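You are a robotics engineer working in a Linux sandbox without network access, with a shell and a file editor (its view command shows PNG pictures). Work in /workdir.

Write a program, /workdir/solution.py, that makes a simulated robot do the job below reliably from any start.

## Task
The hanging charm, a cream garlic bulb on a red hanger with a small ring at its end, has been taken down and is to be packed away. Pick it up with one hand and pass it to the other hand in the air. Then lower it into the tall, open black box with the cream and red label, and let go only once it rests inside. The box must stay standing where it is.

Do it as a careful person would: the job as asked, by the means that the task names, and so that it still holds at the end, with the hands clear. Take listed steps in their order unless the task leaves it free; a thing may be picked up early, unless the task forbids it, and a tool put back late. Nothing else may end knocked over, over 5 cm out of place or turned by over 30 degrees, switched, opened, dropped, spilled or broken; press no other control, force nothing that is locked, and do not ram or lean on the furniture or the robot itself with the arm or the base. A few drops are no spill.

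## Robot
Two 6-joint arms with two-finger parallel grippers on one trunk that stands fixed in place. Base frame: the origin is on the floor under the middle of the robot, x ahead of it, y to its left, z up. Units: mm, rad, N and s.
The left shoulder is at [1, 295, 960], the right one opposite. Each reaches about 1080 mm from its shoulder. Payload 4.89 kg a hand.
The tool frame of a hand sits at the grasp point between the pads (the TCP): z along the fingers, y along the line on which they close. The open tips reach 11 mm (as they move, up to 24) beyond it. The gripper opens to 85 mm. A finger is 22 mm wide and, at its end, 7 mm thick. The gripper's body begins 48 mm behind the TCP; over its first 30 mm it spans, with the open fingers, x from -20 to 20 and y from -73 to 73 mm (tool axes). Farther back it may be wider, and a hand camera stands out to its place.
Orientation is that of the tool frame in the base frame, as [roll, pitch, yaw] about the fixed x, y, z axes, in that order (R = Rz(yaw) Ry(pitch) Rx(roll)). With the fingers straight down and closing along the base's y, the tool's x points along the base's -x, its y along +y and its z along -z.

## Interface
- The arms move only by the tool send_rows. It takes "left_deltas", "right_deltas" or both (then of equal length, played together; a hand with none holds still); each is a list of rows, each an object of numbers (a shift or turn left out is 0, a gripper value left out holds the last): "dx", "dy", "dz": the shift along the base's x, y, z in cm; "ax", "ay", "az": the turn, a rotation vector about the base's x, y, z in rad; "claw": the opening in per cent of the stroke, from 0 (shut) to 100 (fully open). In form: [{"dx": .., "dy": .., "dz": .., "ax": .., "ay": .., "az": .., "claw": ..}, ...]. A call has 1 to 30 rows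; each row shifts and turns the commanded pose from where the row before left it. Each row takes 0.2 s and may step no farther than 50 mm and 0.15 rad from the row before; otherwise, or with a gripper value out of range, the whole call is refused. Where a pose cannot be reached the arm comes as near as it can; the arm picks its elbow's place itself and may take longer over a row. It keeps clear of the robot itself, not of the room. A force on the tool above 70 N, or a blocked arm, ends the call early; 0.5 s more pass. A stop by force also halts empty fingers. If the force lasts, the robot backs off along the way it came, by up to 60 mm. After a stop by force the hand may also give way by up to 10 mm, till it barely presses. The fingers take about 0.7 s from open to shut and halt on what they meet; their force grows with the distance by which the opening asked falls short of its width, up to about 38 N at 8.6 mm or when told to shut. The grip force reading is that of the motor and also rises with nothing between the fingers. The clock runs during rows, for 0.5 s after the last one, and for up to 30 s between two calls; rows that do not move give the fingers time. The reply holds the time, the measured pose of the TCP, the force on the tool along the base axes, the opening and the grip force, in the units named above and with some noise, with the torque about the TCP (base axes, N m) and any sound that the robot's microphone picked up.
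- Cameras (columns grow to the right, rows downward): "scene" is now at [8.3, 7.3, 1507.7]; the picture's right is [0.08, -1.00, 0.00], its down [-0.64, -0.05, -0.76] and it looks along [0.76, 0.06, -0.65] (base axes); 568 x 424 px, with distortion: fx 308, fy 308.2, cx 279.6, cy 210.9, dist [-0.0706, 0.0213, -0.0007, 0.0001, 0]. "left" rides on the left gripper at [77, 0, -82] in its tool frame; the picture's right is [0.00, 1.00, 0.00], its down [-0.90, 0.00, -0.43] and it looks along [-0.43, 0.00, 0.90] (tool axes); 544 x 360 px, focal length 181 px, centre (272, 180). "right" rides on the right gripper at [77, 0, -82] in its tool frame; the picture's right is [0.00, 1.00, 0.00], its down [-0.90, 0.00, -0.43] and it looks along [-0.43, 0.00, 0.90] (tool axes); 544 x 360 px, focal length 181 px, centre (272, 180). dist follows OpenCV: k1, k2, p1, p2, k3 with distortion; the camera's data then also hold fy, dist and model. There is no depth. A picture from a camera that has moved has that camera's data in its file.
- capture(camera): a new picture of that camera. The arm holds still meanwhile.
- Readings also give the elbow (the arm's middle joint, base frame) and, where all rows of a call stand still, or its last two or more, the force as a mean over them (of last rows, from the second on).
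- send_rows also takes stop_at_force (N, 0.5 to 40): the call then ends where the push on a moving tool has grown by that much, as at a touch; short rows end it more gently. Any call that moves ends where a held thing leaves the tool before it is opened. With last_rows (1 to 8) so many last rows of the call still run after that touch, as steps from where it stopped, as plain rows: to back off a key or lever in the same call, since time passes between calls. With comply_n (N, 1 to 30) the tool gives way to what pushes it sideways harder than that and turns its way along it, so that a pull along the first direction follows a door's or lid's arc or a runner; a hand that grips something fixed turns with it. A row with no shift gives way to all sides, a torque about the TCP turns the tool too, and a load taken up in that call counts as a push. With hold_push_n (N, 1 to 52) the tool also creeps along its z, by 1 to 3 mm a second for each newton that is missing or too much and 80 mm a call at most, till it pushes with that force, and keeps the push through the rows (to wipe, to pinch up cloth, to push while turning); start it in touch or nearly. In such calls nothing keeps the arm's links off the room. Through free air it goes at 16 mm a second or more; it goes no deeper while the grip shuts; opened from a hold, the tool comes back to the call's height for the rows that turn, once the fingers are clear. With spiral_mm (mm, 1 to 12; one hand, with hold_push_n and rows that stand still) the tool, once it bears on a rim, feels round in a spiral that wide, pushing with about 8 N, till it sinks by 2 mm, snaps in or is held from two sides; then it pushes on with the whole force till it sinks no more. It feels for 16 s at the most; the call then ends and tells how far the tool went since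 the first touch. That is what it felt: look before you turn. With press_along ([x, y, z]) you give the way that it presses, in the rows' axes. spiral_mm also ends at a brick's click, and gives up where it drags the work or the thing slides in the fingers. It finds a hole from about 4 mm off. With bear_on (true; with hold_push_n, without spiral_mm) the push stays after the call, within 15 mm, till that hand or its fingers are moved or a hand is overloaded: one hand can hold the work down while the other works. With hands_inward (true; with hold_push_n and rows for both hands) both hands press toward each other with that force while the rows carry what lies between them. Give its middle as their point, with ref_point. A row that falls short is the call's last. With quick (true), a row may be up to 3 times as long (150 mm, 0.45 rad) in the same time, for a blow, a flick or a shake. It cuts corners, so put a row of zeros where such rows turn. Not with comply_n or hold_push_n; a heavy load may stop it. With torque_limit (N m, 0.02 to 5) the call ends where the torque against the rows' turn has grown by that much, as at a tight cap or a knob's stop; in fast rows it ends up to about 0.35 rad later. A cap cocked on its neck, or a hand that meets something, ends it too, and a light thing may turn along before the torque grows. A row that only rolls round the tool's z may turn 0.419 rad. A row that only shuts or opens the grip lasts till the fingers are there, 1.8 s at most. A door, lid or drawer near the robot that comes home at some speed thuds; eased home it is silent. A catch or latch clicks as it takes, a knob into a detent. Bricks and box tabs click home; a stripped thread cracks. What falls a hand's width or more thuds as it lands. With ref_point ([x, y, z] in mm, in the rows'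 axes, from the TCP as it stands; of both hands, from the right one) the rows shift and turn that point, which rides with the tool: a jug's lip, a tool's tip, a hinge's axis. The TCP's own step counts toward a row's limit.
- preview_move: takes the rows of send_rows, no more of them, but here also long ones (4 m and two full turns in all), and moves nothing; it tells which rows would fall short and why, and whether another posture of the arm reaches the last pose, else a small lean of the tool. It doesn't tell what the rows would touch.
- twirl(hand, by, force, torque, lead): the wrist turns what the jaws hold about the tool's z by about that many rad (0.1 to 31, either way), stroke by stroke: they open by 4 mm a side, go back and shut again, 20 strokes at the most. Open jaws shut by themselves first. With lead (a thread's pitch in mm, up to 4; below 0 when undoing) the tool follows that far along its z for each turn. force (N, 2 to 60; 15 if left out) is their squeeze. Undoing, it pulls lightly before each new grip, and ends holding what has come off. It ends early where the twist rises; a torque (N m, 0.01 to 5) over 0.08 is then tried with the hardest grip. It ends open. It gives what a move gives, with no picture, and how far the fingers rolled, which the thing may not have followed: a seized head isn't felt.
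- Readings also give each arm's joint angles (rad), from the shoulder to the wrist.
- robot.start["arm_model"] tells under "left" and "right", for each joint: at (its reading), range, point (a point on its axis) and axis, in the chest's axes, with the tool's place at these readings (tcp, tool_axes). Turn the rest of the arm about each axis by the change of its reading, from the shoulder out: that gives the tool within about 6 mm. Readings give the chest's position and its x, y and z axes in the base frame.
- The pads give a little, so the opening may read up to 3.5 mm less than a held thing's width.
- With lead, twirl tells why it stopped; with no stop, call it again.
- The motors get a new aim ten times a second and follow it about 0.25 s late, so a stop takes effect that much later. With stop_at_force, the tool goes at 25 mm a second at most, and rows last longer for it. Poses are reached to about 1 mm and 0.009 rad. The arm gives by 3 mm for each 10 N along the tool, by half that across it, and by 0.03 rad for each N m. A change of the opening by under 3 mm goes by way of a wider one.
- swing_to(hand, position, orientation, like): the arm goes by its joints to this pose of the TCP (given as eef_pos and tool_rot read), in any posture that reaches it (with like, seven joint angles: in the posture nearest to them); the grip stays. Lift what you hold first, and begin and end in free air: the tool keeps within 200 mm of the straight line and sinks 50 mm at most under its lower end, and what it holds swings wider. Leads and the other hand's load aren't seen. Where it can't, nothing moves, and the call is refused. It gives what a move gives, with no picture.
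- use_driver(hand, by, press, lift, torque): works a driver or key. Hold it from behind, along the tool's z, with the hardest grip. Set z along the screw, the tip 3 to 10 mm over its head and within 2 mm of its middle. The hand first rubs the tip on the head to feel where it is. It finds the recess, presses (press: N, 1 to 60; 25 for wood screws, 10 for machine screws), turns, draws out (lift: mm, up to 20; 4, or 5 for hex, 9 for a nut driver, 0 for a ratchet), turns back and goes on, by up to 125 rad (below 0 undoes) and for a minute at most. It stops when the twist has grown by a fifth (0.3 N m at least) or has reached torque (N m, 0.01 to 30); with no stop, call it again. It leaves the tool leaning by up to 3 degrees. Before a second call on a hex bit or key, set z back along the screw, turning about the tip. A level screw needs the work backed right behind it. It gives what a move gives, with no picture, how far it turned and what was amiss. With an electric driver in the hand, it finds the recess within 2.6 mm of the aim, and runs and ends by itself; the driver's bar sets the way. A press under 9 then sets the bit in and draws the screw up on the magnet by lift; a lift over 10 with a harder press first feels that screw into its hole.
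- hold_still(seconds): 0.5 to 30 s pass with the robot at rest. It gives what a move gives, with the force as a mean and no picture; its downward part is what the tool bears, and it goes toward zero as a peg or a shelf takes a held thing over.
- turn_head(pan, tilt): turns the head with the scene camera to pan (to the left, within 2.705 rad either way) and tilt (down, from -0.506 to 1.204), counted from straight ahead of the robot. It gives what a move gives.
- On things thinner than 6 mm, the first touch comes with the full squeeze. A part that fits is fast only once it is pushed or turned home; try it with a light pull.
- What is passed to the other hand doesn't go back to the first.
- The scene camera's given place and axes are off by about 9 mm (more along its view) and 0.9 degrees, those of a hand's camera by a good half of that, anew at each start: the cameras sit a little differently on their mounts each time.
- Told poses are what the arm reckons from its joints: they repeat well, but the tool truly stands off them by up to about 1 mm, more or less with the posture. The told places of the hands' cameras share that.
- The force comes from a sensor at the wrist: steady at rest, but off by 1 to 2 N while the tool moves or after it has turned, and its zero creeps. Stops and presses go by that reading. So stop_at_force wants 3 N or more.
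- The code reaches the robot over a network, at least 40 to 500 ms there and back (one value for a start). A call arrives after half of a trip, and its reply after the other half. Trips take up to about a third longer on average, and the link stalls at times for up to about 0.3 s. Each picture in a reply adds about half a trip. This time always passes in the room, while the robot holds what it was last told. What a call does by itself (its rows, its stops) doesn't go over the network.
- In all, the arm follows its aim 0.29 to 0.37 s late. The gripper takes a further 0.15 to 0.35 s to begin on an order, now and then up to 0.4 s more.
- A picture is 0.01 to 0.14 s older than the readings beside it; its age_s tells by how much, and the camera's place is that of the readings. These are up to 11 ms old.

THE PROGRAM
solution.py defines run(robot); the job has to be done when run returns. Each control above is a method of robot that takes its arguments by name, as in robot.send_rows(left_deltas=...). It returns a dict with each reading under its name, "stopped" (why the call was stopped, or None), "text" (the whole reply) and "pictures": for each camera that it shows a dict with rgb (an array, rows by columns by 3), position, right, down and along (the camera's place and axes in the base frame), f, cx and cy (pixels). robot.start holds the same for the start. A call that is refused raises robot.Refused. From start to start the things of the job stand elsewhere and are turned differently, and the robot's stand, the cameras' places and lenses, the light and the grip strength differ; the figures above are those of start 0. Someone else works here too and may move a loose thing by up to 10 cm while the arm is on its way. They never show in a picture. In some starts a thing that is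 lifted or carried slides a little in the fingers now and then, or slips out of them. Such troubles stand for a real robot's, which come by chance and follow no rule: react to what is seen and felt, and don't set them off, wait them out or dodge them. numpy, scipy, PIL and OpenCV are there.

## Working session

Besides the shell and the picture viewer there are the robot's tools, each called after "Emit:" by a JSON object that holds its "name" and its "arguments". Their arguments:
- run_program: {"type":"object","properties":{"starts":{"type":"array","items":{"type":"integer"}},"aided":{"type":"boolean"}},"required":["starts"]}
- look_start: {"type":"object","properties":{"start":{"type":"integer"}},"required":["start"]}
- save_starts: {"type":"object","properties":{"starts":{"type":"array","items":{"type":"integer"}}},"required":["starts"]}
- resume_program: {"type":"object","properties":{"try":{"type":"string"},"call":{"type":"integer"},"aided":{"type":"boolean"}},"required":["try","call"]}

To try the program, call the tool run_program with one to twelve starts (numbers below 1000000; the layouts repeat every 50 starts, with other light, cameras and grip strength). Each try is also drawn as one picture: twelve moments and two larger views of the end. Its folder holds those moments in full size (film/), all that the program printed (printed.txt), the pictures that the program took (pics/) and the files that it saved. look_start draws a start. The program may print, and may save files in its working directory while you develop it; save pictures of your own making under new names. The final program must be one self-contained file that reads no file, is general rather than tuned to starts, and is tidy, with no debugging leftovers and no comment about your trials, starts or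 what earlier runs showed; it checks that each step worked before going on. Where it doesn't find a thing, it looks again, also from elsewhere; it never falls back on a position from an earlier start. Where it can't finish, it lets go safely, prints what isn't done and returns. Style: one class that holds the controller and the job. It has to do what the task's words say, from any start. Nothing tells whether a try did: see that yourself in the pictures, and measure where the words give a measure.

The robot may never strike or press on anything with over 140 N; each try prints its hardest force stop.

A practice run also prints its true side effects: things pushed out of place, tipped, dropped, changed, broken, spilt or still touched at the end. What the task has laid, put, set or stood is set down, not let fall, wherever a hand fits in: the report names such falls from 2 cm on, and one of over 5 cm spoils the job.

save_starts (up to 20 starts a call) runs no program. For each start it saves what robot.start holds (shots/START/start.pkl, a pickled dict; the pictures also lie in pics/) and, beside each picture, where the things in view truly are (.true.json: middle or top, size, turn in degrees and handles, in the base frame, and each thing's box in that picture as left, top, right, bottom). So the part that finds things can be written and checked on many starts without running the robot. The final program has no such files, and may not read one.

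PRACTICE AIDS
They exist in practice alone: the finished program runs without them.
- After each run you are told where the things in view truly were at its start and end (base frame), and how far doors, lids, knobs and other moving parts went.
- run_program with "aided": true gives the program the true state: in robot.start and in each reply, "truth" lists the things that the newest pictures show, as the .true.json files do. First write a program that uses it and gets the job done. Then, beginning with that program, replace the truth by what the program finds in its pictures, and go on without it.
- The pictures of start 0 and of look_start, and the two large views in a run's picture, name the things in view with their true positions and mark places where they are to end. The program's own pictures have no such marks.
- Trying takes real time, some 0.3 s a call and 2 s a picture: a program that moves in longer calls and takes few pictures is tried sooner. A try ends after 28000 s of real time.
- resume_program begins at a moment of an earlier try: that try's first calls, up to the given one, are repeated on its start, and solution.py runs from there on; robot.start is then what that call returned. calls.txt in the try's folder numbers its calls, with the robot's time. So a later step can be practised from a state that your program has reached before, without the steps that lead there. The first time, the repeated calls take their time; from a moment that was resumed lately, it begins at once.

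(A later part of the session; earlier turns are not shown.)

View /workdir/runs/009_start7/film.png

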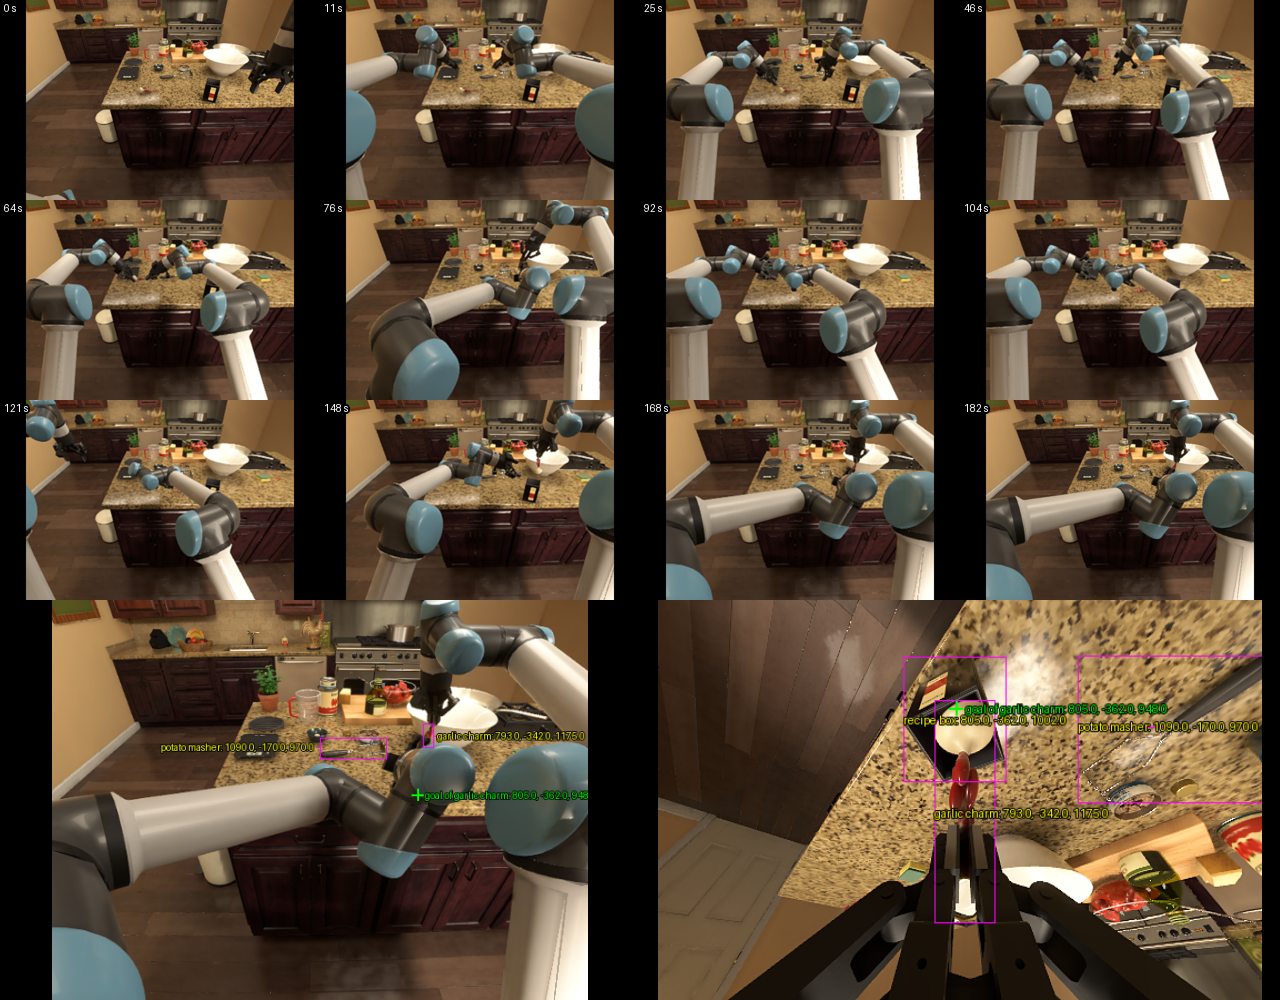

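```bash
cd /workdir/dev && ls -la && cat build.sh && cat dbg.py && cat ed.py && cat lib.py && cat p0_head.py
```

```text
total 244
drwxr-xr-x  2 agent agent  4096 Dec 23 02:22 .
drwxr-xr-x 10 agent agent  4096 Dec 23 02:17 ..
-rw-r--r--  1 agent agent  2018 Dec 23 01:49 base.py
-rwxr-xr-x  1 agent agent   217 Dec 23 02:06 build.sh
-rw-r--r--  1 agent agent  2622 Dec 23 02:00 cal.pkl
-rw-r--r--  1 agent agent  3684 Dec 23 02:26 dbg.py
-rw-r--r--  1 agent agent  1787 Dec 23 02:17 ds.py
-rw-r--r--  1 agent agent  5683 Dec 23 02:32 e1.py
-rw-r--r--  1 agent agent   713 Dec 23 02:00 ed.py
-rw-r--r--  1 agent agent  1937 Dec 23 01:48 kin.py
-rw-r--r--  1 agent agent  1806 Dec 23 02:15 lib.py
-rw-r--r--  1 agent agent   601 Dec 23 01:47 mont.py
-rw-r--r--  1 agent agent  9689 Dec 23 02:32 p0_head.py
-rw-r--r--  1 agent agent  8845 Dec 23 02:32 p1_cam.py
-rw-r--r--  1 agent agent 12417 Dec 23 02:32 p2_find.py
-rw-r--r--  1 agent agent 10297 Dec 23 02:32 p3_move.py
-rw-r--r--  1 agent agent 13777 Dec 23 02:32 p4_plan.py
-rw-r--r--  1 agent agent  8749 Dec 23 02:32 p5_job.py
-rw-r--r--  1 agent agent   762 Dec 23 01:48 reach.py
-rw-r--r--  1 agent agent  1006 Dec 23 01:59 t1.py
-rw-r--r--  1 agent agent   717 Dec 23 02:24 t10.py
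-rw-r--r--  1 agent agent  1065 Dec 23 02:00 t2.py
-rw-r--r--  1 agent agent   685 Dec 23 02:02 t3.py
-rw-r--r--  1 agent agent   579 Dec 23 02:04 t4.py
-rw-r--r--  1 agent agent   447 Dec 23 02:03 t5.py
-rw-r--r--  1 agent agent  1239 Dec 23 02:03 t6.py
-rw-r--r--  1 agent agent   617 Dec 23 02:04 t7.py
-rw-r--r--  1 agent agent  1456 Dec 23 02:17 t8.py
-rw-r--r--  1 agent agent  1354 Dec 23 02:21 t9.py
-rw-r--r--  1 agent agent   942 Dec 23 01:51 vis.py
-rw-r--r--  1 agent agent 63774 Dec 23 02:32 whole.py
#!/bin/bash
cd /workdir/dev
if [ "$1" = final ]; then cat p[0-9]_*.py | grep -v '#D$' > ../solution.py; else cat p[0-9]_*.py dbg.py $1 > ../solution.py; fi
python3 -m py_compile ../solution.py && wc -l ../solution.py


import pickle, time
np.set_printoptions(precision=2, suppress=True, linewidth=200)
_log = open("log.txt", "w")
_print = print
def print(*a):
    if str(a[0]).startswith(("Done","Not done")): _print(*a)
    _print(*a, file=_log, flush=True)
class Link:
    def __init__(s, r): s.r, s.start, s.Refused, s.truth = r, r.start, r.Refused, {}
    def __getattr__(s, n):
        def f(**k):
            r = getattr(s.r, n)(**k); s.__dict__["n"] = s.__dict__.get("n", 0) + 1
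            if n == "capture":
                for t in r.get("truth", []): s.truth[t["name"]] = t
            else:
                ex = [l for l in r["text"].split("\n") if not l.startswith(("time", "left_", "right_", "chest", "head", "left joints", "right joints"))]
                print(f"  #{s.n} {n} t={r['time']} L{r['left_eef_pos']} w{r['left_width']} F{r['left_wrist_force']} R{r['right_eef_pos']} w{r['right_width']} F{r['right_wrist_force']}", *ex)
            return r
        return f
def run(robot):
    link = Link(robot); c = CharmPacker(link); saved = []; fits = []; S = []
    def ce(p):
        t = link.truth.get("garlic charm")
        if p is None: return ("NONE", t and t["centre"])
        m = p[0] + 71 * p[1]; tilt = np.degrees(np.arccos(p[1][2]))
        return (m.round(1), "az", round(np.degrees(np.arctan2(p[1][1], p[1][0]))), "tilt", round(tilt)) + (("ERR", (m - t["centre"]).round(1), round(tilt - t["tilt"], 1)) if t else ())
    def be():
        t = link.truth.get("recipe box")
        return (c.box,) + (("ERR", (c.box[:2] - t["centre"][:2]).round(1), round((np.degrees(c.box[2]) - t["yaw"] + 45) % 180 - 45, 1)) if t and c.box is not None else ())
    def wrap(name, before=None, after=None):
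        if not hasattr(c, name): return
        f = getattr(c, name)
        def g(*a, **k):
            if before: before(*a)
            try: r = f(*a, **k)
            except RuntimeError as e:
                if not getattr(e, "seen", 0): e.seen = 1; S.append(f"!{str(e)[:60]}@{c.state['time']:.0f}"); print("RAISE", name, e)
                raise
            if after: after(r)
            return r
        setattr(c, name, g)
    def pop():
        x = list(fits); fits.clear(); return x
    def save(vs):
        saved.append(1)
        pickle.dump(dict(views=[{k: (v[k].astype(np.uint8) if k == "rgb" else v[k]) for k in ("hand", "rgb", "f", "centre", "place", "axes", "hands")} for v in vs], truth=dict(link.truth), state={k: v for k, v in c.state.items() if k != "pictures"},
                         vars={k: v for k, v in c.__dict__.items() if k not in ("robot", "state") and not callable(v)}), open(f"look{len(saved):02d}.pkl", "wb"))
        print("look", len(saved))
    wrap("look", lambda *a: link.truth.clear(), save)
    for n in ("fit_box", "fit_charm"): wrap(n, None, lambda r: fits.append(np.array(c.dbg)))
    wrap("calibrate", None, lambda r: print("top", round(c.top, 1), len(c.bare), c.mounts))
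    wrap("track_box", None, lambda r: print("BOX", r, *be(), *pop()))
    wrap("find_charm", None, lambda r: print("FIND", *ce(r), *pop()))
    wrap("find_in_box", None, lambda r: print("INBOX", *ce(r), *pop()))
    wrap("track_lying", None, lambda r: print("LYING", round(r, 1), *ce(c.charm), *pop()))
    wrap("track_held", None, lambda r: print("HELD", r, *ce(c.held_charm(*c.pose(c.held[0]))), *pop(), "in hand", c.held[1] + c.held[2] * (17 if c.width(c.held[0]) > 28 else 104), c.held[2]))
    for n in ("survey", "search", "pick", "pass_over", "stow", "lay_down", "draw_near", "give_up", "withdraw"):
        wrap(n, lambda *a, n=n: (print("==", n), S.append(n)))
    if "HOOK" in globals(): HOOK(c, link)
    try: c.run()
    finally: _print(" ".join(S))
import re,glob
def put(new):
    """replace method by name in the part files"""
    new=new.strip('\n')+'\n\n'
    name=re.search(r'def (\w+)',new).group(1)
    for f in sorted(glob.glob('/workdir/dev/p[0-9]_*.py')):
        s=open(f).read()
        m=re.search(r'^(    @staticmethod\n)?    def '+name+r'\(.*?(?=^    (@|def |# --)|^\S|\Z)',s,re.S|re.M)
        if m: open(f,'w').write(s[:m.start()]+new+s[m.end():]); return
    raise KeyError(name)
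def sub(a,b):
    n=0
    for f in sorted(glob.glob('/workdir/dev/p[0-9]_*.py')):
        s=open(f).read(); n+=s.count(a)
    assert n==1,(n,a)
    for f in sorted(glob.glob('/workdir/dev/p[0-9]_*.py')):
        s=open(f).read(); open(f,'w').write(s.replace(a,b))
import numpy as np, pickle, glob, json, cv2, sys, time, os
from mont import mont
np.set_printoptions(precision=2,suppress=True,linewidth=170)
D=os.path.dirname(os.path.abspath(__file__))
src=''.join(open(f).read() for f in sorted(glob.glob(D+'/p[0-9]_*.py')))
open(D+'/whole.py','w').write(src)
from whole import *
class Fake:
    def __init__(s,n): s.start=pickle.load(open(f'{D}/../shots/{n%50 if n%50<20 else 0}/start.pkl','rb'))
def survey(d):
    n=int(d.split('start')[-1]); c=CharmPacker(Fake(n)); V=[]; T={}
    for f in sorted(glob.glob(d+'/cap*.pkl')):
        r=pickle.load(open(f,'rb')); h,p=list(r['pictures'].items())[0]
        if h=='scene': continue
        c.state=r['state']; v=c.make_view(h,p); v['raw']=r; V.append(v)
        v['truth']={t['name']:t for t in r.get('truth',[])}
        for t in r.get('truth',[]): T.setdefault(t['name'],t)
    return c,V,T
def crop(c,v,X,half,s=3,img=None):
    m=np.round(c.project(v,np.asarray(X,float))); im=v['rgb'][:,:,::-1] if img is None else img
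    M=np.array([[s,0,(half-m[0])*s],[0,s,(half-m[1])*s]],float)
    o=np.clip(cv2.warpAffine(im,M,(int(2*half*s),)*2,flags=cv2.INTER_CUBIC),0,255).astype(np.uint8)
    return o,lambda P:np.round((c.project(v,np.asarray(P,float))-m+half)*s).astype(int)
def drawbox(c,im,pr,b,col):
    k=pr(c.box_corners(np.asarray(b,float)))
    for i in range(4):
        for p,q in((i,(i+1)%4),(i+4,(i+1)%4+4),(i,i+4)): cv2.line(im,tuple(map(int,k[p])),tuple(map(int,k[q])),col)
def load(d,k):
    n=int(d.split('start')[-1].split('_')[0]); c=CharmPacker(Fake(n)); r=pickle.load(open(f'{d}/look{k:02d}.pkl','rb'))
    c.__dict__.update(r['vars']); c.state=r['state']; V=r['views']
    for v in V:
        v['rgb']=v['rgb'].astype(np.float32)
        if c.bare is not None: c.develop(v)
    return c,V,r['truth']
"""Pick up the garlic charm, pass it to the other hand and stand it in the black box.

Lengths are in mm and angles in rad. A tool pose is (position, rotation matrix) in the base
frame. A charm pose is (foot of the bulb, unit axis toward the ring). A box pose is (x, y, yaw).
"""
from itertools import combinations, product

import cv2
import numpy as np
from scipy.optimize import least_squares
from scipy.spatial import ConvexHull, KDTree
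from scipy.spatial.transform import Rotation, Slerp


class CharmPacker:
    """Controller and job. A step that cannot be done raises RuntimeError."""

    HANDS = ("left", "right")
    OTHER = {"left": "right", "right": "left"}
    SIDE = {"left": 1.0, "right": -1.0}
    _, ACROSS, UP = np.eye(3)
    STROKE = 85.0
    CAMERA = np.array([77.0, 0.0, -82.0])
    FAR = 5000.0

    # The charm, along its axis from the foot of the bulb.
    BULB_AT, BULB_RADIUS = 17.0, 22.0
    RED_FROM, KNOT_AT, KNOT_TO, RED_TO = 40.0, 66.0, 88.0, 120.5
    STEM_AT, RING_AT = 104.0, 131.0
    # Grips: the place on the axis, the least and most width when held, the opening beforehand.
    GRIPS = {"bulb": (BULB_AT, 36.0, 50.0, 66.0), "stem": (STEM_AT, 3.0, 11.0, 34.0)}
    PINCH = np.array([2.5, 0.0, 15.0])  # where the pads hold the stem, in the tool frame
    RELEASE = 9.0  # by how much the fingers open inside the box
    # The box.
    BOX_HALF = np.array([42.0, 44.5])
    BOX_HEIGHT, BOX_WALL = 125.0, 3.5
    HALFWAY = 55.0  # from this far above the box's floor the charm goes straight down
    # The part of the room that the arms can work in: x from, x to, y from, y to.
    AREA = (560.0, 1160.0, -660.0, 660.0)
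    # Left-hand poses that overlook it: x, y, height over the counter, azimuth, lean, yaw.
    LOOKOUTS = ((720, 170, 340, 0.0, 0.18, 0.0), (800, 150, 240, -0.18, 0.8, 2.45),
                (780, 260, 250, -1.05, 0.6, 1.2), (760, 420, 300, 0.0, 0.35, 0.0),
                (900, 200, 260, -0.3, 0.9, 1.3))

    def __init__(self, robot):
        self.robot = robot
        self.state = robot.start
        self.arms = {hand: self.read_arm(hand) for hand in self.HANDS}
        self.mounts = {hand: np.zeros(6) for hand in self.HANDS}
        self.random = np.random.default_rng(0)
        self.top = None  # height of the counter
        self.bare = None  # points at which the bare counter was seen
        self.box = None
        self.box_views = []  # views of the box where it stands now
        self.charm = None  # its pose while no hand holds it
        self.held = None  # (hand, foot, axis), the last two in that hand's tool frame
        self.taker = None  # the hand that the charm has been passed to
        self.way_back = None  # (hand, pose, opening) for a hand that has gone in close
        self.set_in = False  # the charm was let go resting on the box's floor
        self.packed = False  # it has been seen inside the box

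    # ------------------------------------------------------------------ geometry

    @staticmethod
    def unit(v):
        return v / np.maximum(np.linalg.norm(v, axis=-1, keepdims=True), 1e-9)

    @staticmethod
    def turn(axis, angle):
        """Rotation matrices about unit axes."""
        return Rotation.from_rotvec(np.asarray(angle, float)[..., None] * axis).as_matrix()

    @staticmethod
    def apply(rot, v):
        return np.einsum("...ij,...j->...i", rot, v)

    @staticmethod
    def heading(azimuth, rise=0.0):
        azimuth, rise = np.broadcast_arrays(azimuth, rise)
        return np.stack([np.cos(azimuth) * np.cos(rise), np.sin(azimuth) * np.cos(rise),
                         np.sin(rise)], -1)

    @staticmethod
    def choices(*ranges):
        """All combinations of the given values, as one flat array for each range."""
        return [a.ravel() for a in np.meshgrid(*ranges, indexing="ij")]

    def attitude(self, azimuth, lean, yaw):
        """Fingers down, turned by yaw, then leant so that they point toward azimuth."""
        tip = self.turn(self.heading(azimuth - np.pi / 2), lean)
        return tip @ self.turn(self.UP, yaw) @ np.diag([-1.0, 1.0, -1.0])

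    def hand_parts(self, width):
        """The hand as convex groups of balls (x, y, z, radius) in its tool frame, pads first."""
        y = width / 2 + 7.5
        z = np.sqrt(57.5 ** 2 - (y - 13.2) ** 2) - 77.5
        swing = 0.67 - 0.8 * width / self.STROKE
        knuckle = (30.6 + 31.8 * np.cos(swing), 31.8 * np.sin(swing) - 83.5)
        links = [((y - 3.8, z + 10), (y - 3.8, z + 41.5), 3.7, 8.3),
                 ((y, z), (y, z + 19), 7.0, 5.0),
                 ((y, z), (y + 18, z - 6.5), 6.0, 9.0),
                 ((y, z), (13.2, -77.5), 6.5, 14.5),
                 ((y + 18, z - 6.5), knuckle, 6.5, 9.0)]
        parts = [np.array([(x, side * b, c, radius) for b, c in np.linspace(start, end, 5)
                           for x in (-half, 0, half)])
                 for start, end, radius, half in links for side in (-1, 1)]
        palm = [(0, b, -72 - abs(b) / 4, 23) for b in (-40, -15, 15, 40)]
        wrist = [(0, 0, c, 45) for c in range(-125, -270, -35)]
        plug = [(-42, b, c, 18) for b in (-12, 12) for c in (-94, -112)]
        camera = [(83, 0, -97, 22), (54, 0, -112, 14)]
        return parts + [np.array(part, float) for part in (palm, wrist, plug, camera)]

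    def box_corners(self, box, inset=0.0):
        """The four lower corners, then the four upper ones; box may be a stack of poses."""
        signs = np.array([(1, 1), (-1, 1), (-1, -1), (1, -1)] * 2)
        local = np.c_[signs * (self.BOX_HALF - inset), self.top + np.repeat([0, self.BOX_HEIGHT], 4)]
        rot = self.turn(self.UP, box[..., 2])
        return self.apply(rot[..., None, :, :], local) + (box * [1, 1, 0])[..., None, :]

    # ------------------------------------------------------------------ arms

    def pose(self, hand):
        rot = Rotation.from_euler("xyz", self.state[hand + "_tool_rot"]).as_matrix()
        return np.array(self.state[hand + "_eef_pos"], float), rot

    def width(self, hand):
        return float(np.clip(self.state[hand + "_width"], 0, self.STROKE))

    def read_arm(self, hand):
        """The arm's axes, points on them and tool pose in the base frame, all joints at zero."""
        model = self.state["arm_model"][hand]
        chest, origin = np.array(self.state["chest axes"]), np.array(self.state["chest position"])
        real = np.linalg.norm(model["axis"], axis=1) > 0.5
        arm = {"axes": self.unit(np.array(model["axis"])[real] @ chest),
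               "points": np.array(model["point"])[real] @ chest + origin,
               "tcp": model["tcp"] @ chest + origin,
               "rot": (model["tool_axes"] @ chest).T}
        arm = self.forward(arm, -np.array(model["at"])[real])
        return dict(arm, limits=np.array(model["range"])[real])

    def forward(self, arm, angles):
        """The arm after each joint has turned by its angle."""
        rot, shift, axes, points = np.eye(3), np.zeros(3), [], []
        for axis, point, angle in zip(arm["axes"], arm["points"], angles):
            axes.append(rot @ axis)
            points.append(rot @ point + shift)
            step = self.turn(axis, angle)
            rot, shift = rot @ step, shift + rot @ (point - step @ point)
        return {"axes": np.array(axes), "points": np.array(points),
                "tcp": rot @ arm["tcp"] + shift, "rot": rot @ arm["rot"]}

    def inverse(self, hand, pos, rot):
        """Elbow-up joint angles for a stack of poses, and points along the forearm and wrist."""
        axes, points, tcp = (self.arms[hand][key] for key in ("axes", "points", "tcp"))
        side, fingers = self.SIDE[hand], rot[..., 2]
        upper, fore = np.diff(points[1:4, 2])
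        offset, link = abs(points[4, 1] - points[0, 1]), points[5, 0] - points[4, 0]
        wrist = pos - abs(tcp[1] - points[4, 1]) * fingers - points[0]
        spread = np.maximum(np.hypot(wrist[..., 0], wrist[..., 1]), offset)
        bearing = np.arctan2(wrist[..., 1], wrist[..., 0]) + side * np.arcsin(offset / spread)
        ahead, inward = self.heading(bearing), self.heading(bearing - side * np.pi / 2)
        fifth = self.unit(side * np.cross(inward, fingers))
        end = wrist - link * fifth - offset * inward
        out, high = np.sum(end * ahead, -1), end[..., 2]
        bend = (out ** 2 + high ** 2 - upper ** 2 - fore ** 2) / (2 * upper * fore)
        elbow = np.arccos(np.clip(bend, -1, 1))
        shoulder = np.arctan2(out, high) - np.arctan2(fore * np.sin(elbow),
                                                      upper + fore * np.cos(elbow))
        pitch = np.arctan2(fifth[..., 2], np.sum(fifth * ahead, -1))
        sweep = np.arccos(np.clip(np.sum(inward * fingers, -1), -1, 1))
        roll = np.arctan2(-side * np.sum(fifth * rot[..., 1], -1), -np.sum(fifth * rot[..., 0], -1))
        angles = np.stack([-side * bearing, shoulder, elbow, shoulder + elbow + pitch, sweep, roll], -1)
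        bent = upper * (np.sin(shoulder)[..., None] * ahead + np.cos(shoulder)[..., None] * self.UP)
        return angles, points[0] + np.stack([*np.linspace(bent, end, 7), *np.linspace(
            end + 0.5 * offset * inward, end + offset * inward, 2), wrist - 0.5 * link * fifth], -2)

    def slack(self, hand, pos, rot):
        """How far (rad) poses are from a stretched arm, a folded wrist or a joint's end."""
        angles = self.inverse(hand, pos, rot)[0]
        low, high = self.arms[hand]["limits"].T
        ends = np.minimum(angles - low, high - angles).min(-1)
        wrist = np.minimum(angles[..., 4], np.pi - angles[..., 4])
        return np.minimum.reduce([2 * (ends - 0.04), angles[..., 2] - 0.18, wrist - 0.25])
```

```bash
cd /workdir/dev && cat p1_cam.py && cat p2_find.py
```

```text
    # ------------------------------------------------------------------ cameras

    def look(self, *hands):
        """New pictures from the cameras of these hands (of both, if none is named)."""
        return [self.make_view(hand, self.robot.capture(camera=hand)["pictures"][hand])
                for hand in hands or self.HANDS]

    def make_view(self, hand, picture):
        """A picture with its camera and the poses of both hands."""
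        view = {"hand": hand, "rgb": np.asarray(picture["rgb"], np.float32), "f": picture["f"],
                "centre": np.array([picture["cx"], picture["cy"]]) - 0.5,
                "place": np.array(picture["position"], float),
                "axes": np.array([picture[key] for key in ("right", "down", "along")], float).T,
                "hands": {h: (*self.pose(h), self.width(h)) for h in self.HANDS}}
        if self.bare is None:
            self.mask_hands(view, 14)
        else:
            self.develop(view)
        return view

    def develop(self, view):
        """Add maps of lightness and redness, both measured against the counter's colour."""
        self.mask_hands(view, 3)
        pixels = self.project(view, self.bare[None])
        colours = self.sample(view["rgb"], pixels)[self.sample(view["free"], pixels) > 0.99]
        counter = (colours if len(colours) > 30 else view["rgb"][view["free"] > 0])
        view["tone"] = view["rgb"] / np.maximum(np.median(counter, 0), 10)
        red, green, blue = cv2.split(view["tone"])
        view["light"] = np.clip(np.maximum(1.25 * red - 0.25 * blue, 0.5 * red), 0, 0.8)
        view["red"] = np.clip(((red - green) / (red + 0.15) - 0.08) / 0.32, 0, 1)

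    def eye(self, view):
        """Place and axes of a view's camera, corrected for how it sits on its mount."""
        mount = self.mounts[view["hand"]]
        return (view["place"] + view["axes"] @ mount[:3],
                view["axes"] @ Rotation.from_rotvec(mount[3:]).as_matrix())

    def project(self, view, points):
        place, axes = self.eye(view)
        local = (points - place) @ axes
        return view["centre"] + view["f"] * local[..., :2] / np.maximum(local[..., 2:], 2.0)

    def rays(self, view, pixels):
        flat = (pixels - view["centre"]) / view["f"]
        return self.unit(np.concatenate([flat, np.ones_like(flat[..., :1])], -1) @ self.eye(view)[1].T)

    def ground(self, view, pixels, height):
        """Where the rays through these pixels meet a level plane."""
        place, rays = self.eye(view)[0], self.rays(view, pixels)
        return place + rays * (height - place[2]) / np.minimum(rays[..., 2:], -1e-3)

    @staticmethod
    def sample(image, pixels):
        """Image values at a two-dimensional array of pixels; zero outside the picture."""
        return cv2.remap(image, np.clip(pixels, -9, 9999).astype(np.float32), None, cv2.INTER_LINEAR)

    def depth_map(self, view, solids):
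        """How far each pixel can see, past convex solids that are given by their corners."""
        place, axes = self.eye(view)
        depth = np.full(view["rgb"].shape[:2], self.FAR, np.float32)
        ranges = [np.linalg.norm(corners.mean(0) - place) for corners in solids]
        for k in np.argsort(ranges)[::-1]:
            corners = solids[k][(solids[k] - place) @ axes[:, 2] > 8]
            if len(corners) > 2:
                hull = cv2.convexHull(np.round(self.project(view, corners)).astype(np.int32))
                cv2.fillConvexPoly(depth, hull, float(ranges[k]))
        return depth

    def mask_hands(self, view, margin):
        """Note in a view how far off the hands are, and which pixels show neither."""
        cube, solids = 0.8 * np.array(list(product((-1, 1), repeat=3))), []
        for hand, (pos, rot, width) in view["hands"].items():
            parts = self.hand_parts(width)
            for part in parts[:-3] if hand == view["hand"] else parts:
                corners = part[:, None, :3] + part[:, None, 3:] * cube
                solids.append(corners.reshape(-1, 3) @ rot.T + pos)
        view["depth"] = self.depth_map(view, solids)
        view["free"] = cv2.erode(np.float32(view["depth"] == self.FAR), None, iterations=margin)

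    def plane(self, height, cell):
        """A level grid of points over the work area."""
        x, y = np.meshgrid(np.arange(*self.AREA[:2], cell), np.arange(*self.AREA[2:], cell),
                           indexing="ij")
        return np.stack([x, y, np.full_like(x, height)], -1)

    def speckle(self, view, grid):
        """The counter's grain as seen from above, at unit contrast, and where it is valid."""
        pixels = self.project(view, grid)
        steep = self.unit(self.eye(view)[0] - grid)[..., 2] > 0.45
        valid = cv2.erode((steep & (self.sample(view["free"], pixels) > 0.99)).astype(np.float32), None)
        grey = self.sample(view["rgb"].mean(2), pixels)
        grain = cv2.GaussianBlur(grey, None, 1.0) - cv2.GaussianBlur(grey, None, 3.0)
        return valid * grain / np.sqrt(cv2.GaussianBlur(grain ** 2, None, 4.0) + 4), valid

    def find_counter(self, views):
        """The height at which most features of two views lie, or None."""
        sift = cv2.SIFT_create(contrastThreshold=0.02)
        (keys_a, a), (keys_b, b) = (
            sift.detectAndCompute(v["rgb"].mean(2).astype(np.uint8), v["free"].astype(np.uint8))
            for v in views)
        if min(len(keys_a), len(keys_b)) < 2:
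            return None
        pairs = np.array([(keys_a[best.queryIdx].pt, keys_b[best.trainIdx].pt)
                          for best, second in cv2.BFMatcher().knnMatch(a, b, 2)
                          if best.distance < 0.85 * second.distance]).reshape(-1, 2, 2)
        heights = np.arange(600.0, 1150.0, 4.0)
        first, second = (self.ground(view, pairs[:, k], heights[:, None, None])
                         for k, view in enumerate(views))
        votes = np.sum(np.linalg.norm(first - second, axis=-1) < 25, 1)
        return heights[votes > 0.8 * votes.max()].mean() if votes.max() >= 12 else None

    def match_grain(self, views, search):
        """Pixels that show the same spots of the counter, for each pair of views."""
        cell, half = 2.0, 14
        grid, reach = self.plane(self.top, cell), half + int(search / cell)
        maps, matches = [self.speckle(view, grid) for view in views], []
        spots = list(product(*(range(reach, n - reach - 1, 20) for n in grid.shape[:2])))
        for (one, (a, valid_a)), (two, (b, valid_b)) in combinations(zip(views, maps), 2):
            pairs = []
            for i, j in spots:
                patch = np.s_[i - half:i + half + 1, j - half:j + half + 1]
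                if min(valid_a[patch].mean(), valid_b[patch].mean()) < 0.95:
                    continue
                around = b[i - reach:i + reach + 1, j - reach:j + reach + 1]
                fit = cv2.matchTemplate(around, a[patch], cv2.TM_CCORR_NORMED)
                u, v = np.unravel_index(fit.argmax(), fit.shape)
                if fit[u, v] > 0.7 and min(u, v) > 0 and max(u, v) < len(fit) - 1:
                    before, after = fit[[u - 1, u], [v, v - 1]], fit[[u + 1, u], [v, v + 1]]
                    shift = (u, v) + 0.5 * (after - before) / (2 * fit[u, v] - before - after + 1e-6)
                    pairs.append((grid[i, j], grid[i, j] + np.r_[cell * (shift - reach + half), 0]))
            if len(pairs) > 3:
                first, second = np.swapaxes(pairs, 0, 1)
                matches.append((one, self.project(one, first), two, self.project(two, second)))
        return matches

    def calibrate(self, views):
        """Fit the camera mounts and the counter's height so that all views of it agree."""
        def misfit(x):
            self.mounts, self.top = {"left": x[:6], "right": x[6:12]}, x[12]
            gaps = [self.ground(a, p, self.top) - self.ground(b, q, self.top) for a, p, b, q in matches]
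            gaps = np.concatenate(gaps)[:, :2]
            gaps /= (1 + np.sum(gaps ** 2, 1, keepdims=True)) ** 0.25
            return np.r_[gaps.ravel(), x[:12] / spread]

        spread = np.tile([4.0, 4.0, 8.0, 0.007, 0.007, 0.007], 2)
        for search in (32, 8):
            matches = self.match_grain(views, search)
            if sum(len(match[1]) for match in matches) < 40:
                raise RuntimeError("the counter could not be measured")
            start = np.r_[self.mounts["left"], self.mounts["right"], self.top]
            misfit(least_squares(misfit, start, x_scale=np.r_[spread, 3.0], max_nfev=20).x)
        first = np.concatenate([self.ground(a, p, self.top) for a, p, _, _ in matches])
        second = np.concatenate([self.ground(b, q, self.top) for _, _, b, q in matches])
        self.bare = first[np.linalg.norm(first - second, axis=1) < 1.5]
        for view in views:
            self.develop(view)

    # ------------------------------------------------------------------ finding things

    def climb(self, score, seeds, step, rounds=12):
        """The best-scoring parameters near some seeds, by sampling round the best so far."""
        crowd = np.atleast_2d(seeds)
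        for k in range(rounds):
            best = crowd[np.argsort(-score(crowd))[:16]]
            noise = self.random.normal(size=(160, crowd.shape[1])) * step * 0.75 ** k
            one, two, three = best[self.random.integers(len(best), size=(3, 160))]
            crowd = np.r_[best, one + 0.5 * (two - three) + noise]
        scores = score(crowd)
        return crowd[scores.argmax()], scores.max()

    @staticmethod
    def peaks(response, grid, count, radius):
        """The grid points of the highest separate peaks of a map."""
        tops = response >= cv2.dilate(response, None, iterations=radius)
        return grid[tops][np.argsort(-response[tops])[:count]]

    def box_edges(self, view, boxes, gap):
        """For box poses: contrast across foot, sides and mouth, and the share of these in view."""
        place, nxt = self.eye(view)[0], [1, 2, 3, 0]
        foot, rim = np.split(self.box_corners(boxes), 2, 1)
        mouth = self.box_corners(boxes, self.BOX_WALL)[:, 4:]
        walls = (foot + foot[:, nxt]) / 2
        facing = np.sum((place - walls) * (walls - walls.mean(1, keepdims=True)), -1) > 0
        shown = np.c_[facing, facing != np.roll(facing, 1, 1), place[2] > rim[..., 2] + 30]
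        ends = np.concatenate([foot, foot, mouth], 1), np.concatenate([foot[:, nxt], rim, mouth[:, nxt]], 1)
        pixels = self.project(view, np.linspace(*ends, 10, axis=2)[:, :, 1:-1])
        middles = np.stack([(foot + rim).mean(1) / 2] * 8 + [rim.mean(1)] * 4, 1)
        normal = self.unit(np.gradient(pixels, axis=2))[..., ::-1] * [1, -1]
        outward = pixels - self.project(view, middles)[:, :, None]
        normal *= np.sign(np.sum(normal * outward, -1, keepdims=True))
        outer, inner = ((pixels + (step - 0.3) * normal).reshape(len(boxes), -1, 2) for step in (gap, -gap))
        seen = np.minimum(self.sample(view["free"], outer), self.sample(view["free"], inner)) > 0.99
        weight = seen * np.repeat(shown, 8, 1) / 64
        light = cv2.GaussianBlur(view["light"], None, 0.55 * gap)
        return np.sum(weight * (self.sample(light, outer) - self.sample(light, inner)), 1), weight.sum(1)

    def fit_box(self, views, near):
        """The box pose near a spot that fits the views best, with its score; None if none fits."""
        def contrast(gap):
            return lambda boxes: sum(self.box_edges(view, boxes, gap)[0] for view in views)

        shifts = np.arange(-24, 25, 8.0)
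        seeds = np.stack(self.choices(near[0] + shifts, near[1] + shifts, np.arange(0, 1.5, 0.2)), -1)
        box = self.climb(contrast(4.0), seeds, [4, 4, 0.1], 4)[0]
        fits = [self.climb(contrast(1.5), box + [0, 0, yaw], [1.5, 1.5, 0.03], 7)
                for yaw in (0, np.pi / 2)]
        box, score = max(fits, key=lambda fit: fit[1])
        total, seen = np.sum([self.box_edges(view, box[None], 3.0) for view in views], 0)[:, 0]
        self.dbg = total / max(seen, 1e-3), seen  #D
        return (box, score) if seen > 0.7 and total > 0.2 * seen else None

    def find_box(self, views):
        """The pose of the tall dark thing with the box's outline, or None."""
        layers = []
        for height in (15, 50, 85, 115):
            grid, light, seen = self.plane(self.top + height, 5.0), 0.3, 0.5
            for view in views:
                pixels = self.project(view, grid)
                light = light + self.sample(view["light"] * view["free"], pixels)
                seen = seen + self.sample(view["free"], pixels)
            layers.append(light / seen)
        light = np.max(layers, 0)
        response = cv2.blur(light, (33, 33)) - 1.5 * cv2.blur(light, (15, 15))
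        spots = list(self.peaks(response, grid, 3, 10)) + ([] if self.box is None else [self.box])
        fits = [self.fit_box(views, spot) for spot in spots]
        return max(filter(None, fits), key=lambda fit: fit[1], default=(None,))[0]

    def hanger_probes(self):
        """Pairs of points just inside and just outside the red hanger's outline.

        Each is a place on the axis, and a step from there along and across the axis's image.
        """
        pairs = [((s, 0, side * inner), (s, 0, side * outer))
                 for places, inner, outer in (((48, 56, 62, 68, 74, 81), 3.5, 12.5),
                                              ((93, 104, 107, 110, 113, 116), 1.5, 4.8))
                 for s in places for side in (-1, 1)]
        pairs += [((s - 3 * way, way * (3 - gap), across), (s - 3 * way, way * (3 + gap), across))
                  for s, way in ((self.RED_FROM, -1), (self.RED_TO, 1))
                  for gap in (1.5, 2.5, 4) for across in (-1, 1)]
        return np.swapaxes(pairs, 0, 1)

    def charm_evidence(self, view, depth, foot, axis):
        """For charm poses: how well the hanger fits, how well the bulb does, the share in view."""
        place = self.eye(view)[0]

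        def probe(image, points):
            pixels = self.project(view, points)
            seen = self.sample(depth, pixels) > np.linalg.norm(points - place, axis=-1)
            return self.sample(image, pixels), seen

        def beside(points, along, radius):
            """Whether points show clear of the ball at this place on the axis."""
            miss = np.cross(self.unit(points - place), foot + along * axis - place)
            return np.clip((np.linalg.norm(miss, axis=-1) - radius) / 2, 0, 1)

        def mean(values, weights):
            return np.mean(values * weights, 1) / (0.85 * weights.mean(1) + 0.15)

        foot, axis = foot[:, None], axis[:, None]
        middle = foot + self.BULB_AT * axis
        across = self.unit(np.cross(axis, middle - place))
        onward = np.cross(self.unit(foot + 80 * axis - place), across)
        points = [foot + p[:, :1] * axis + p[:, 1:2] * onward + p[:, 2:] * across
                  for p in self.hanger_probes()]
        (inner, seen), (outer, _) = (probe(view["red"], p) for p in points)
        clear = seen * np.min([beside(points[1], s, 10) for s in (54, 66, 78)], 0)
        hanger = mean(inner - outer, clear)

        angle = np.linspace(0.9, 2 * np.pi - 0.9, 26)[:, None]
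        normal = np.cos(angle) * np.cross(self.unit(middle - place), across) + np.sin(angle) * across
        polar = np.sum(normal * axis, -1, keepdims=True) * axis
        edge = self.BULB_RADIUS ** 2 * (normal - polar) + self.BULB_AT ** 2 * polar
        edge = middle + edge / np.sqrt(np.sum(edge * normal, -1, keepdims=True))
        gap = 0.7 + np.linalg.norm(middle - place, axis=-1, keepdims=True) / view["f"]
        (outer, free), (inner, _), (core, _) = (probe(view["tone"], edge + k * gap * normal)
                                                for k in (1, -1, -3))
        step = np.abs(outer - inner).mean(-1) - np.abs(inner - core).mean(-1)
        return hanger, mean(np.tanh(4 * step) * (core[..., 1] > 0.4), free), clear.mean(1)

    def fit_charm(self, views, feet, axes, penalty):
        """The charm pose that fits the views best, starting from some guesses, with its score."""
        def decode(x):
            axis = self.unit(x[..., 3:] - x[..., :3])
            return (x[..., :3] + x[..., 3:]) / 2 - 60 * axis, axis

        def evidence(x):
            return np.array([self.charm_evidence(v, d, *decode(x)) for v, d in zip(views, depths)])

        def score(x):
            hanger, bulb, _ = evidence(x).sum(0)
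            stretch = np.linalg.norm(x[:, 3:] - x[:, :3], axis=1) - 80
            return hanger + 0.5 * bulb - penalty(*decode(x)) - (stretch / 100) ** 2

        solids = [] if self.box is None else [self.box_corners(self.box)]
        depths = [np.minimum(view["depth"], self.depth_map(view, solids)) for view in views]
        best, total = self.climb(score, np.c_[feet + 20 * axes, feet + 100 * axes], 3.0, 14)
        hanger, bulb, seen = evidence(best[None])[..., 0].T
        self.dbg = np.r_[hanger, bulb, seen]  #D
        fits = min(hanger @ seen / 0.3, (hanger + 0.5 * bulb) @ seen / 0.5) > seen.sum() > 0.35
        return (decode(best), total) if fits else None

    def fit_lying(self, views, near):
        """The charm on the counter with its knot near a spot, with its score, or None."""
        def penalty(foot, axis):
            bulb = foot[:, 2] + self.BULB_AT * axis[:, 2] - self.top
            return ((bulb - self.BULB_RADIUS + 0.5) / 8) ** 2 + ((axis[:, 2] + 0.13) / 0.3) ** 2

        x, y, azimuth = self.choices(*[np.arange(-12, 13, 6.0)] * 2, np.arange(0, 2 * np.pi, 0.17))
        axes = self.heading(azimuth, -0.13)
        knots = np.c_[near[0] + x, near[1] + y, np.full_like(x, self.top + 15)]
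        return self.fit_charm(views, knots - self.KNOT_AT * axes, axes, penalty)

    def find_charm(self, views):
        """The pose of the charm anywhere on the counter, or None."""
        grid, red, seen = self.plane(self.top + 15, 3.0), 0.0, 0.5
        for view in views:
            free, pixels = view["free"], self.project(view, grid)
            if self.box is not None:
                free = free * (self.depth_map(view, [self.box_corners(self.box)]) == self.FAR)
            steep = self.unit(self.eye(view)[0] - grid)[..., 2] > 0.35
            red = red + steep * self.sample(view["red"] * free, pixels)
            seen = seen + steep * self.sample(free, pixels)
        response = cv2.GaussianBlur(red / seen, None, 3) - 2 * cv2.GaussianBlur(red / seen, None, 12)
        fits = [self.fit_lying(views, spot) for spot in self.peaks(response, grid, 3, 15)]
        return max(filter(None, fits), key=lambda fit: fit[1], default=(None,))[0]

    def track_box(self, views):
        """Bring the box's pose up to date; False if the views do not show it."""
        box = self.find_box(views)
        if box is None:
            return False
        if self.box is None or np.linalg.norm(box[:2] - self.box[:2]) > 8:
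            self.box_views = []
        self.box_views = self.box_views[-8:] + views
        self.box = (self.fit_box(self.box_views, box) or [box])[0]
        return True

    def track_held(self, views):
        """Bring the charm's pose in the hand up to date; False if the views do not show it."""
        hand, old_foot, old_axis = self.held
        pos, rot = self.pose(hand)
        grip_at = (self.STEM_AT, self.KNOT_AT, self.BULB_AT)[np.digitize(self.width(hand), (13, 28))]
        grip = old_foot + grip_at * old_axis

        def penalty(foot, axis):
            point = (foot + grip_at * axis - pos) @ rot
            off_pads = point - np.clip(point, [-14, 0, -14], [14, 0, 26])
            change = np.sum((point - grip) ** 2 + (60 * (axis @ rot - old_axis)) ** 2, 1)
            return np.sum(off_pads ** 2, 1) / 100 + 0.06 * np.log1p(change / 16)

        x, z, angle = self.choices(np.arange(-12, 13, 4.0), np.arange(-8, 25, 4.0), np.arange(0, 6.28, 0.075))
        axes = np.r_[[old_axis], self.turn(self.ACROSS, angle) @ old_axis]
        feet = np.r_[[grip], np.c_[x, np.zeros_like(x), z]] - grip_at * axes
        fit = self.fit_charm(views, feet @ rot.T + pos, axes @ rot.T, penalty)
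        if fit is not None:
            self.take(hand, *fit[0])
        return fit is not None

    def track_lying(self, views):
        """Bring the lying charm's pose up to date, and tell how far it is from where it was."""
        foot, axis = self.charm
        fit = self.fit_lying(views, foot + self.KNOT_AT * axis)
        self.charm = fit[0] if fit else self.find_charm(views)
        if self.charm is None:
            return np.inf
        return max(np.linalg.norm(self.charm[0] - foot + s * (self.charm[1] - axis))
                   for s in (self.BULB_AT, self.STEM_AT))

    def seen_in_box(self, views):
        """Whether the red hanger shows through the mouth of the box."""
        mouth, area = self.box_corners(self.box, 2 * self.BOX_WALL)[4:], 0
        for view in views:
            inside = (self.depth_map(view, [mouth]) < self.FAR) & (view["free"] > 0)
            pixel = np.linalg.norm(mouth.mean(0) - view["place"]) / view["f"]
            area = max(area, np.sum(cv2.blur(view["red"], (3, 3))[inside] > 0.4) * pixel ** 2)
        print("red in box", area)  #D
        return area > 60
```

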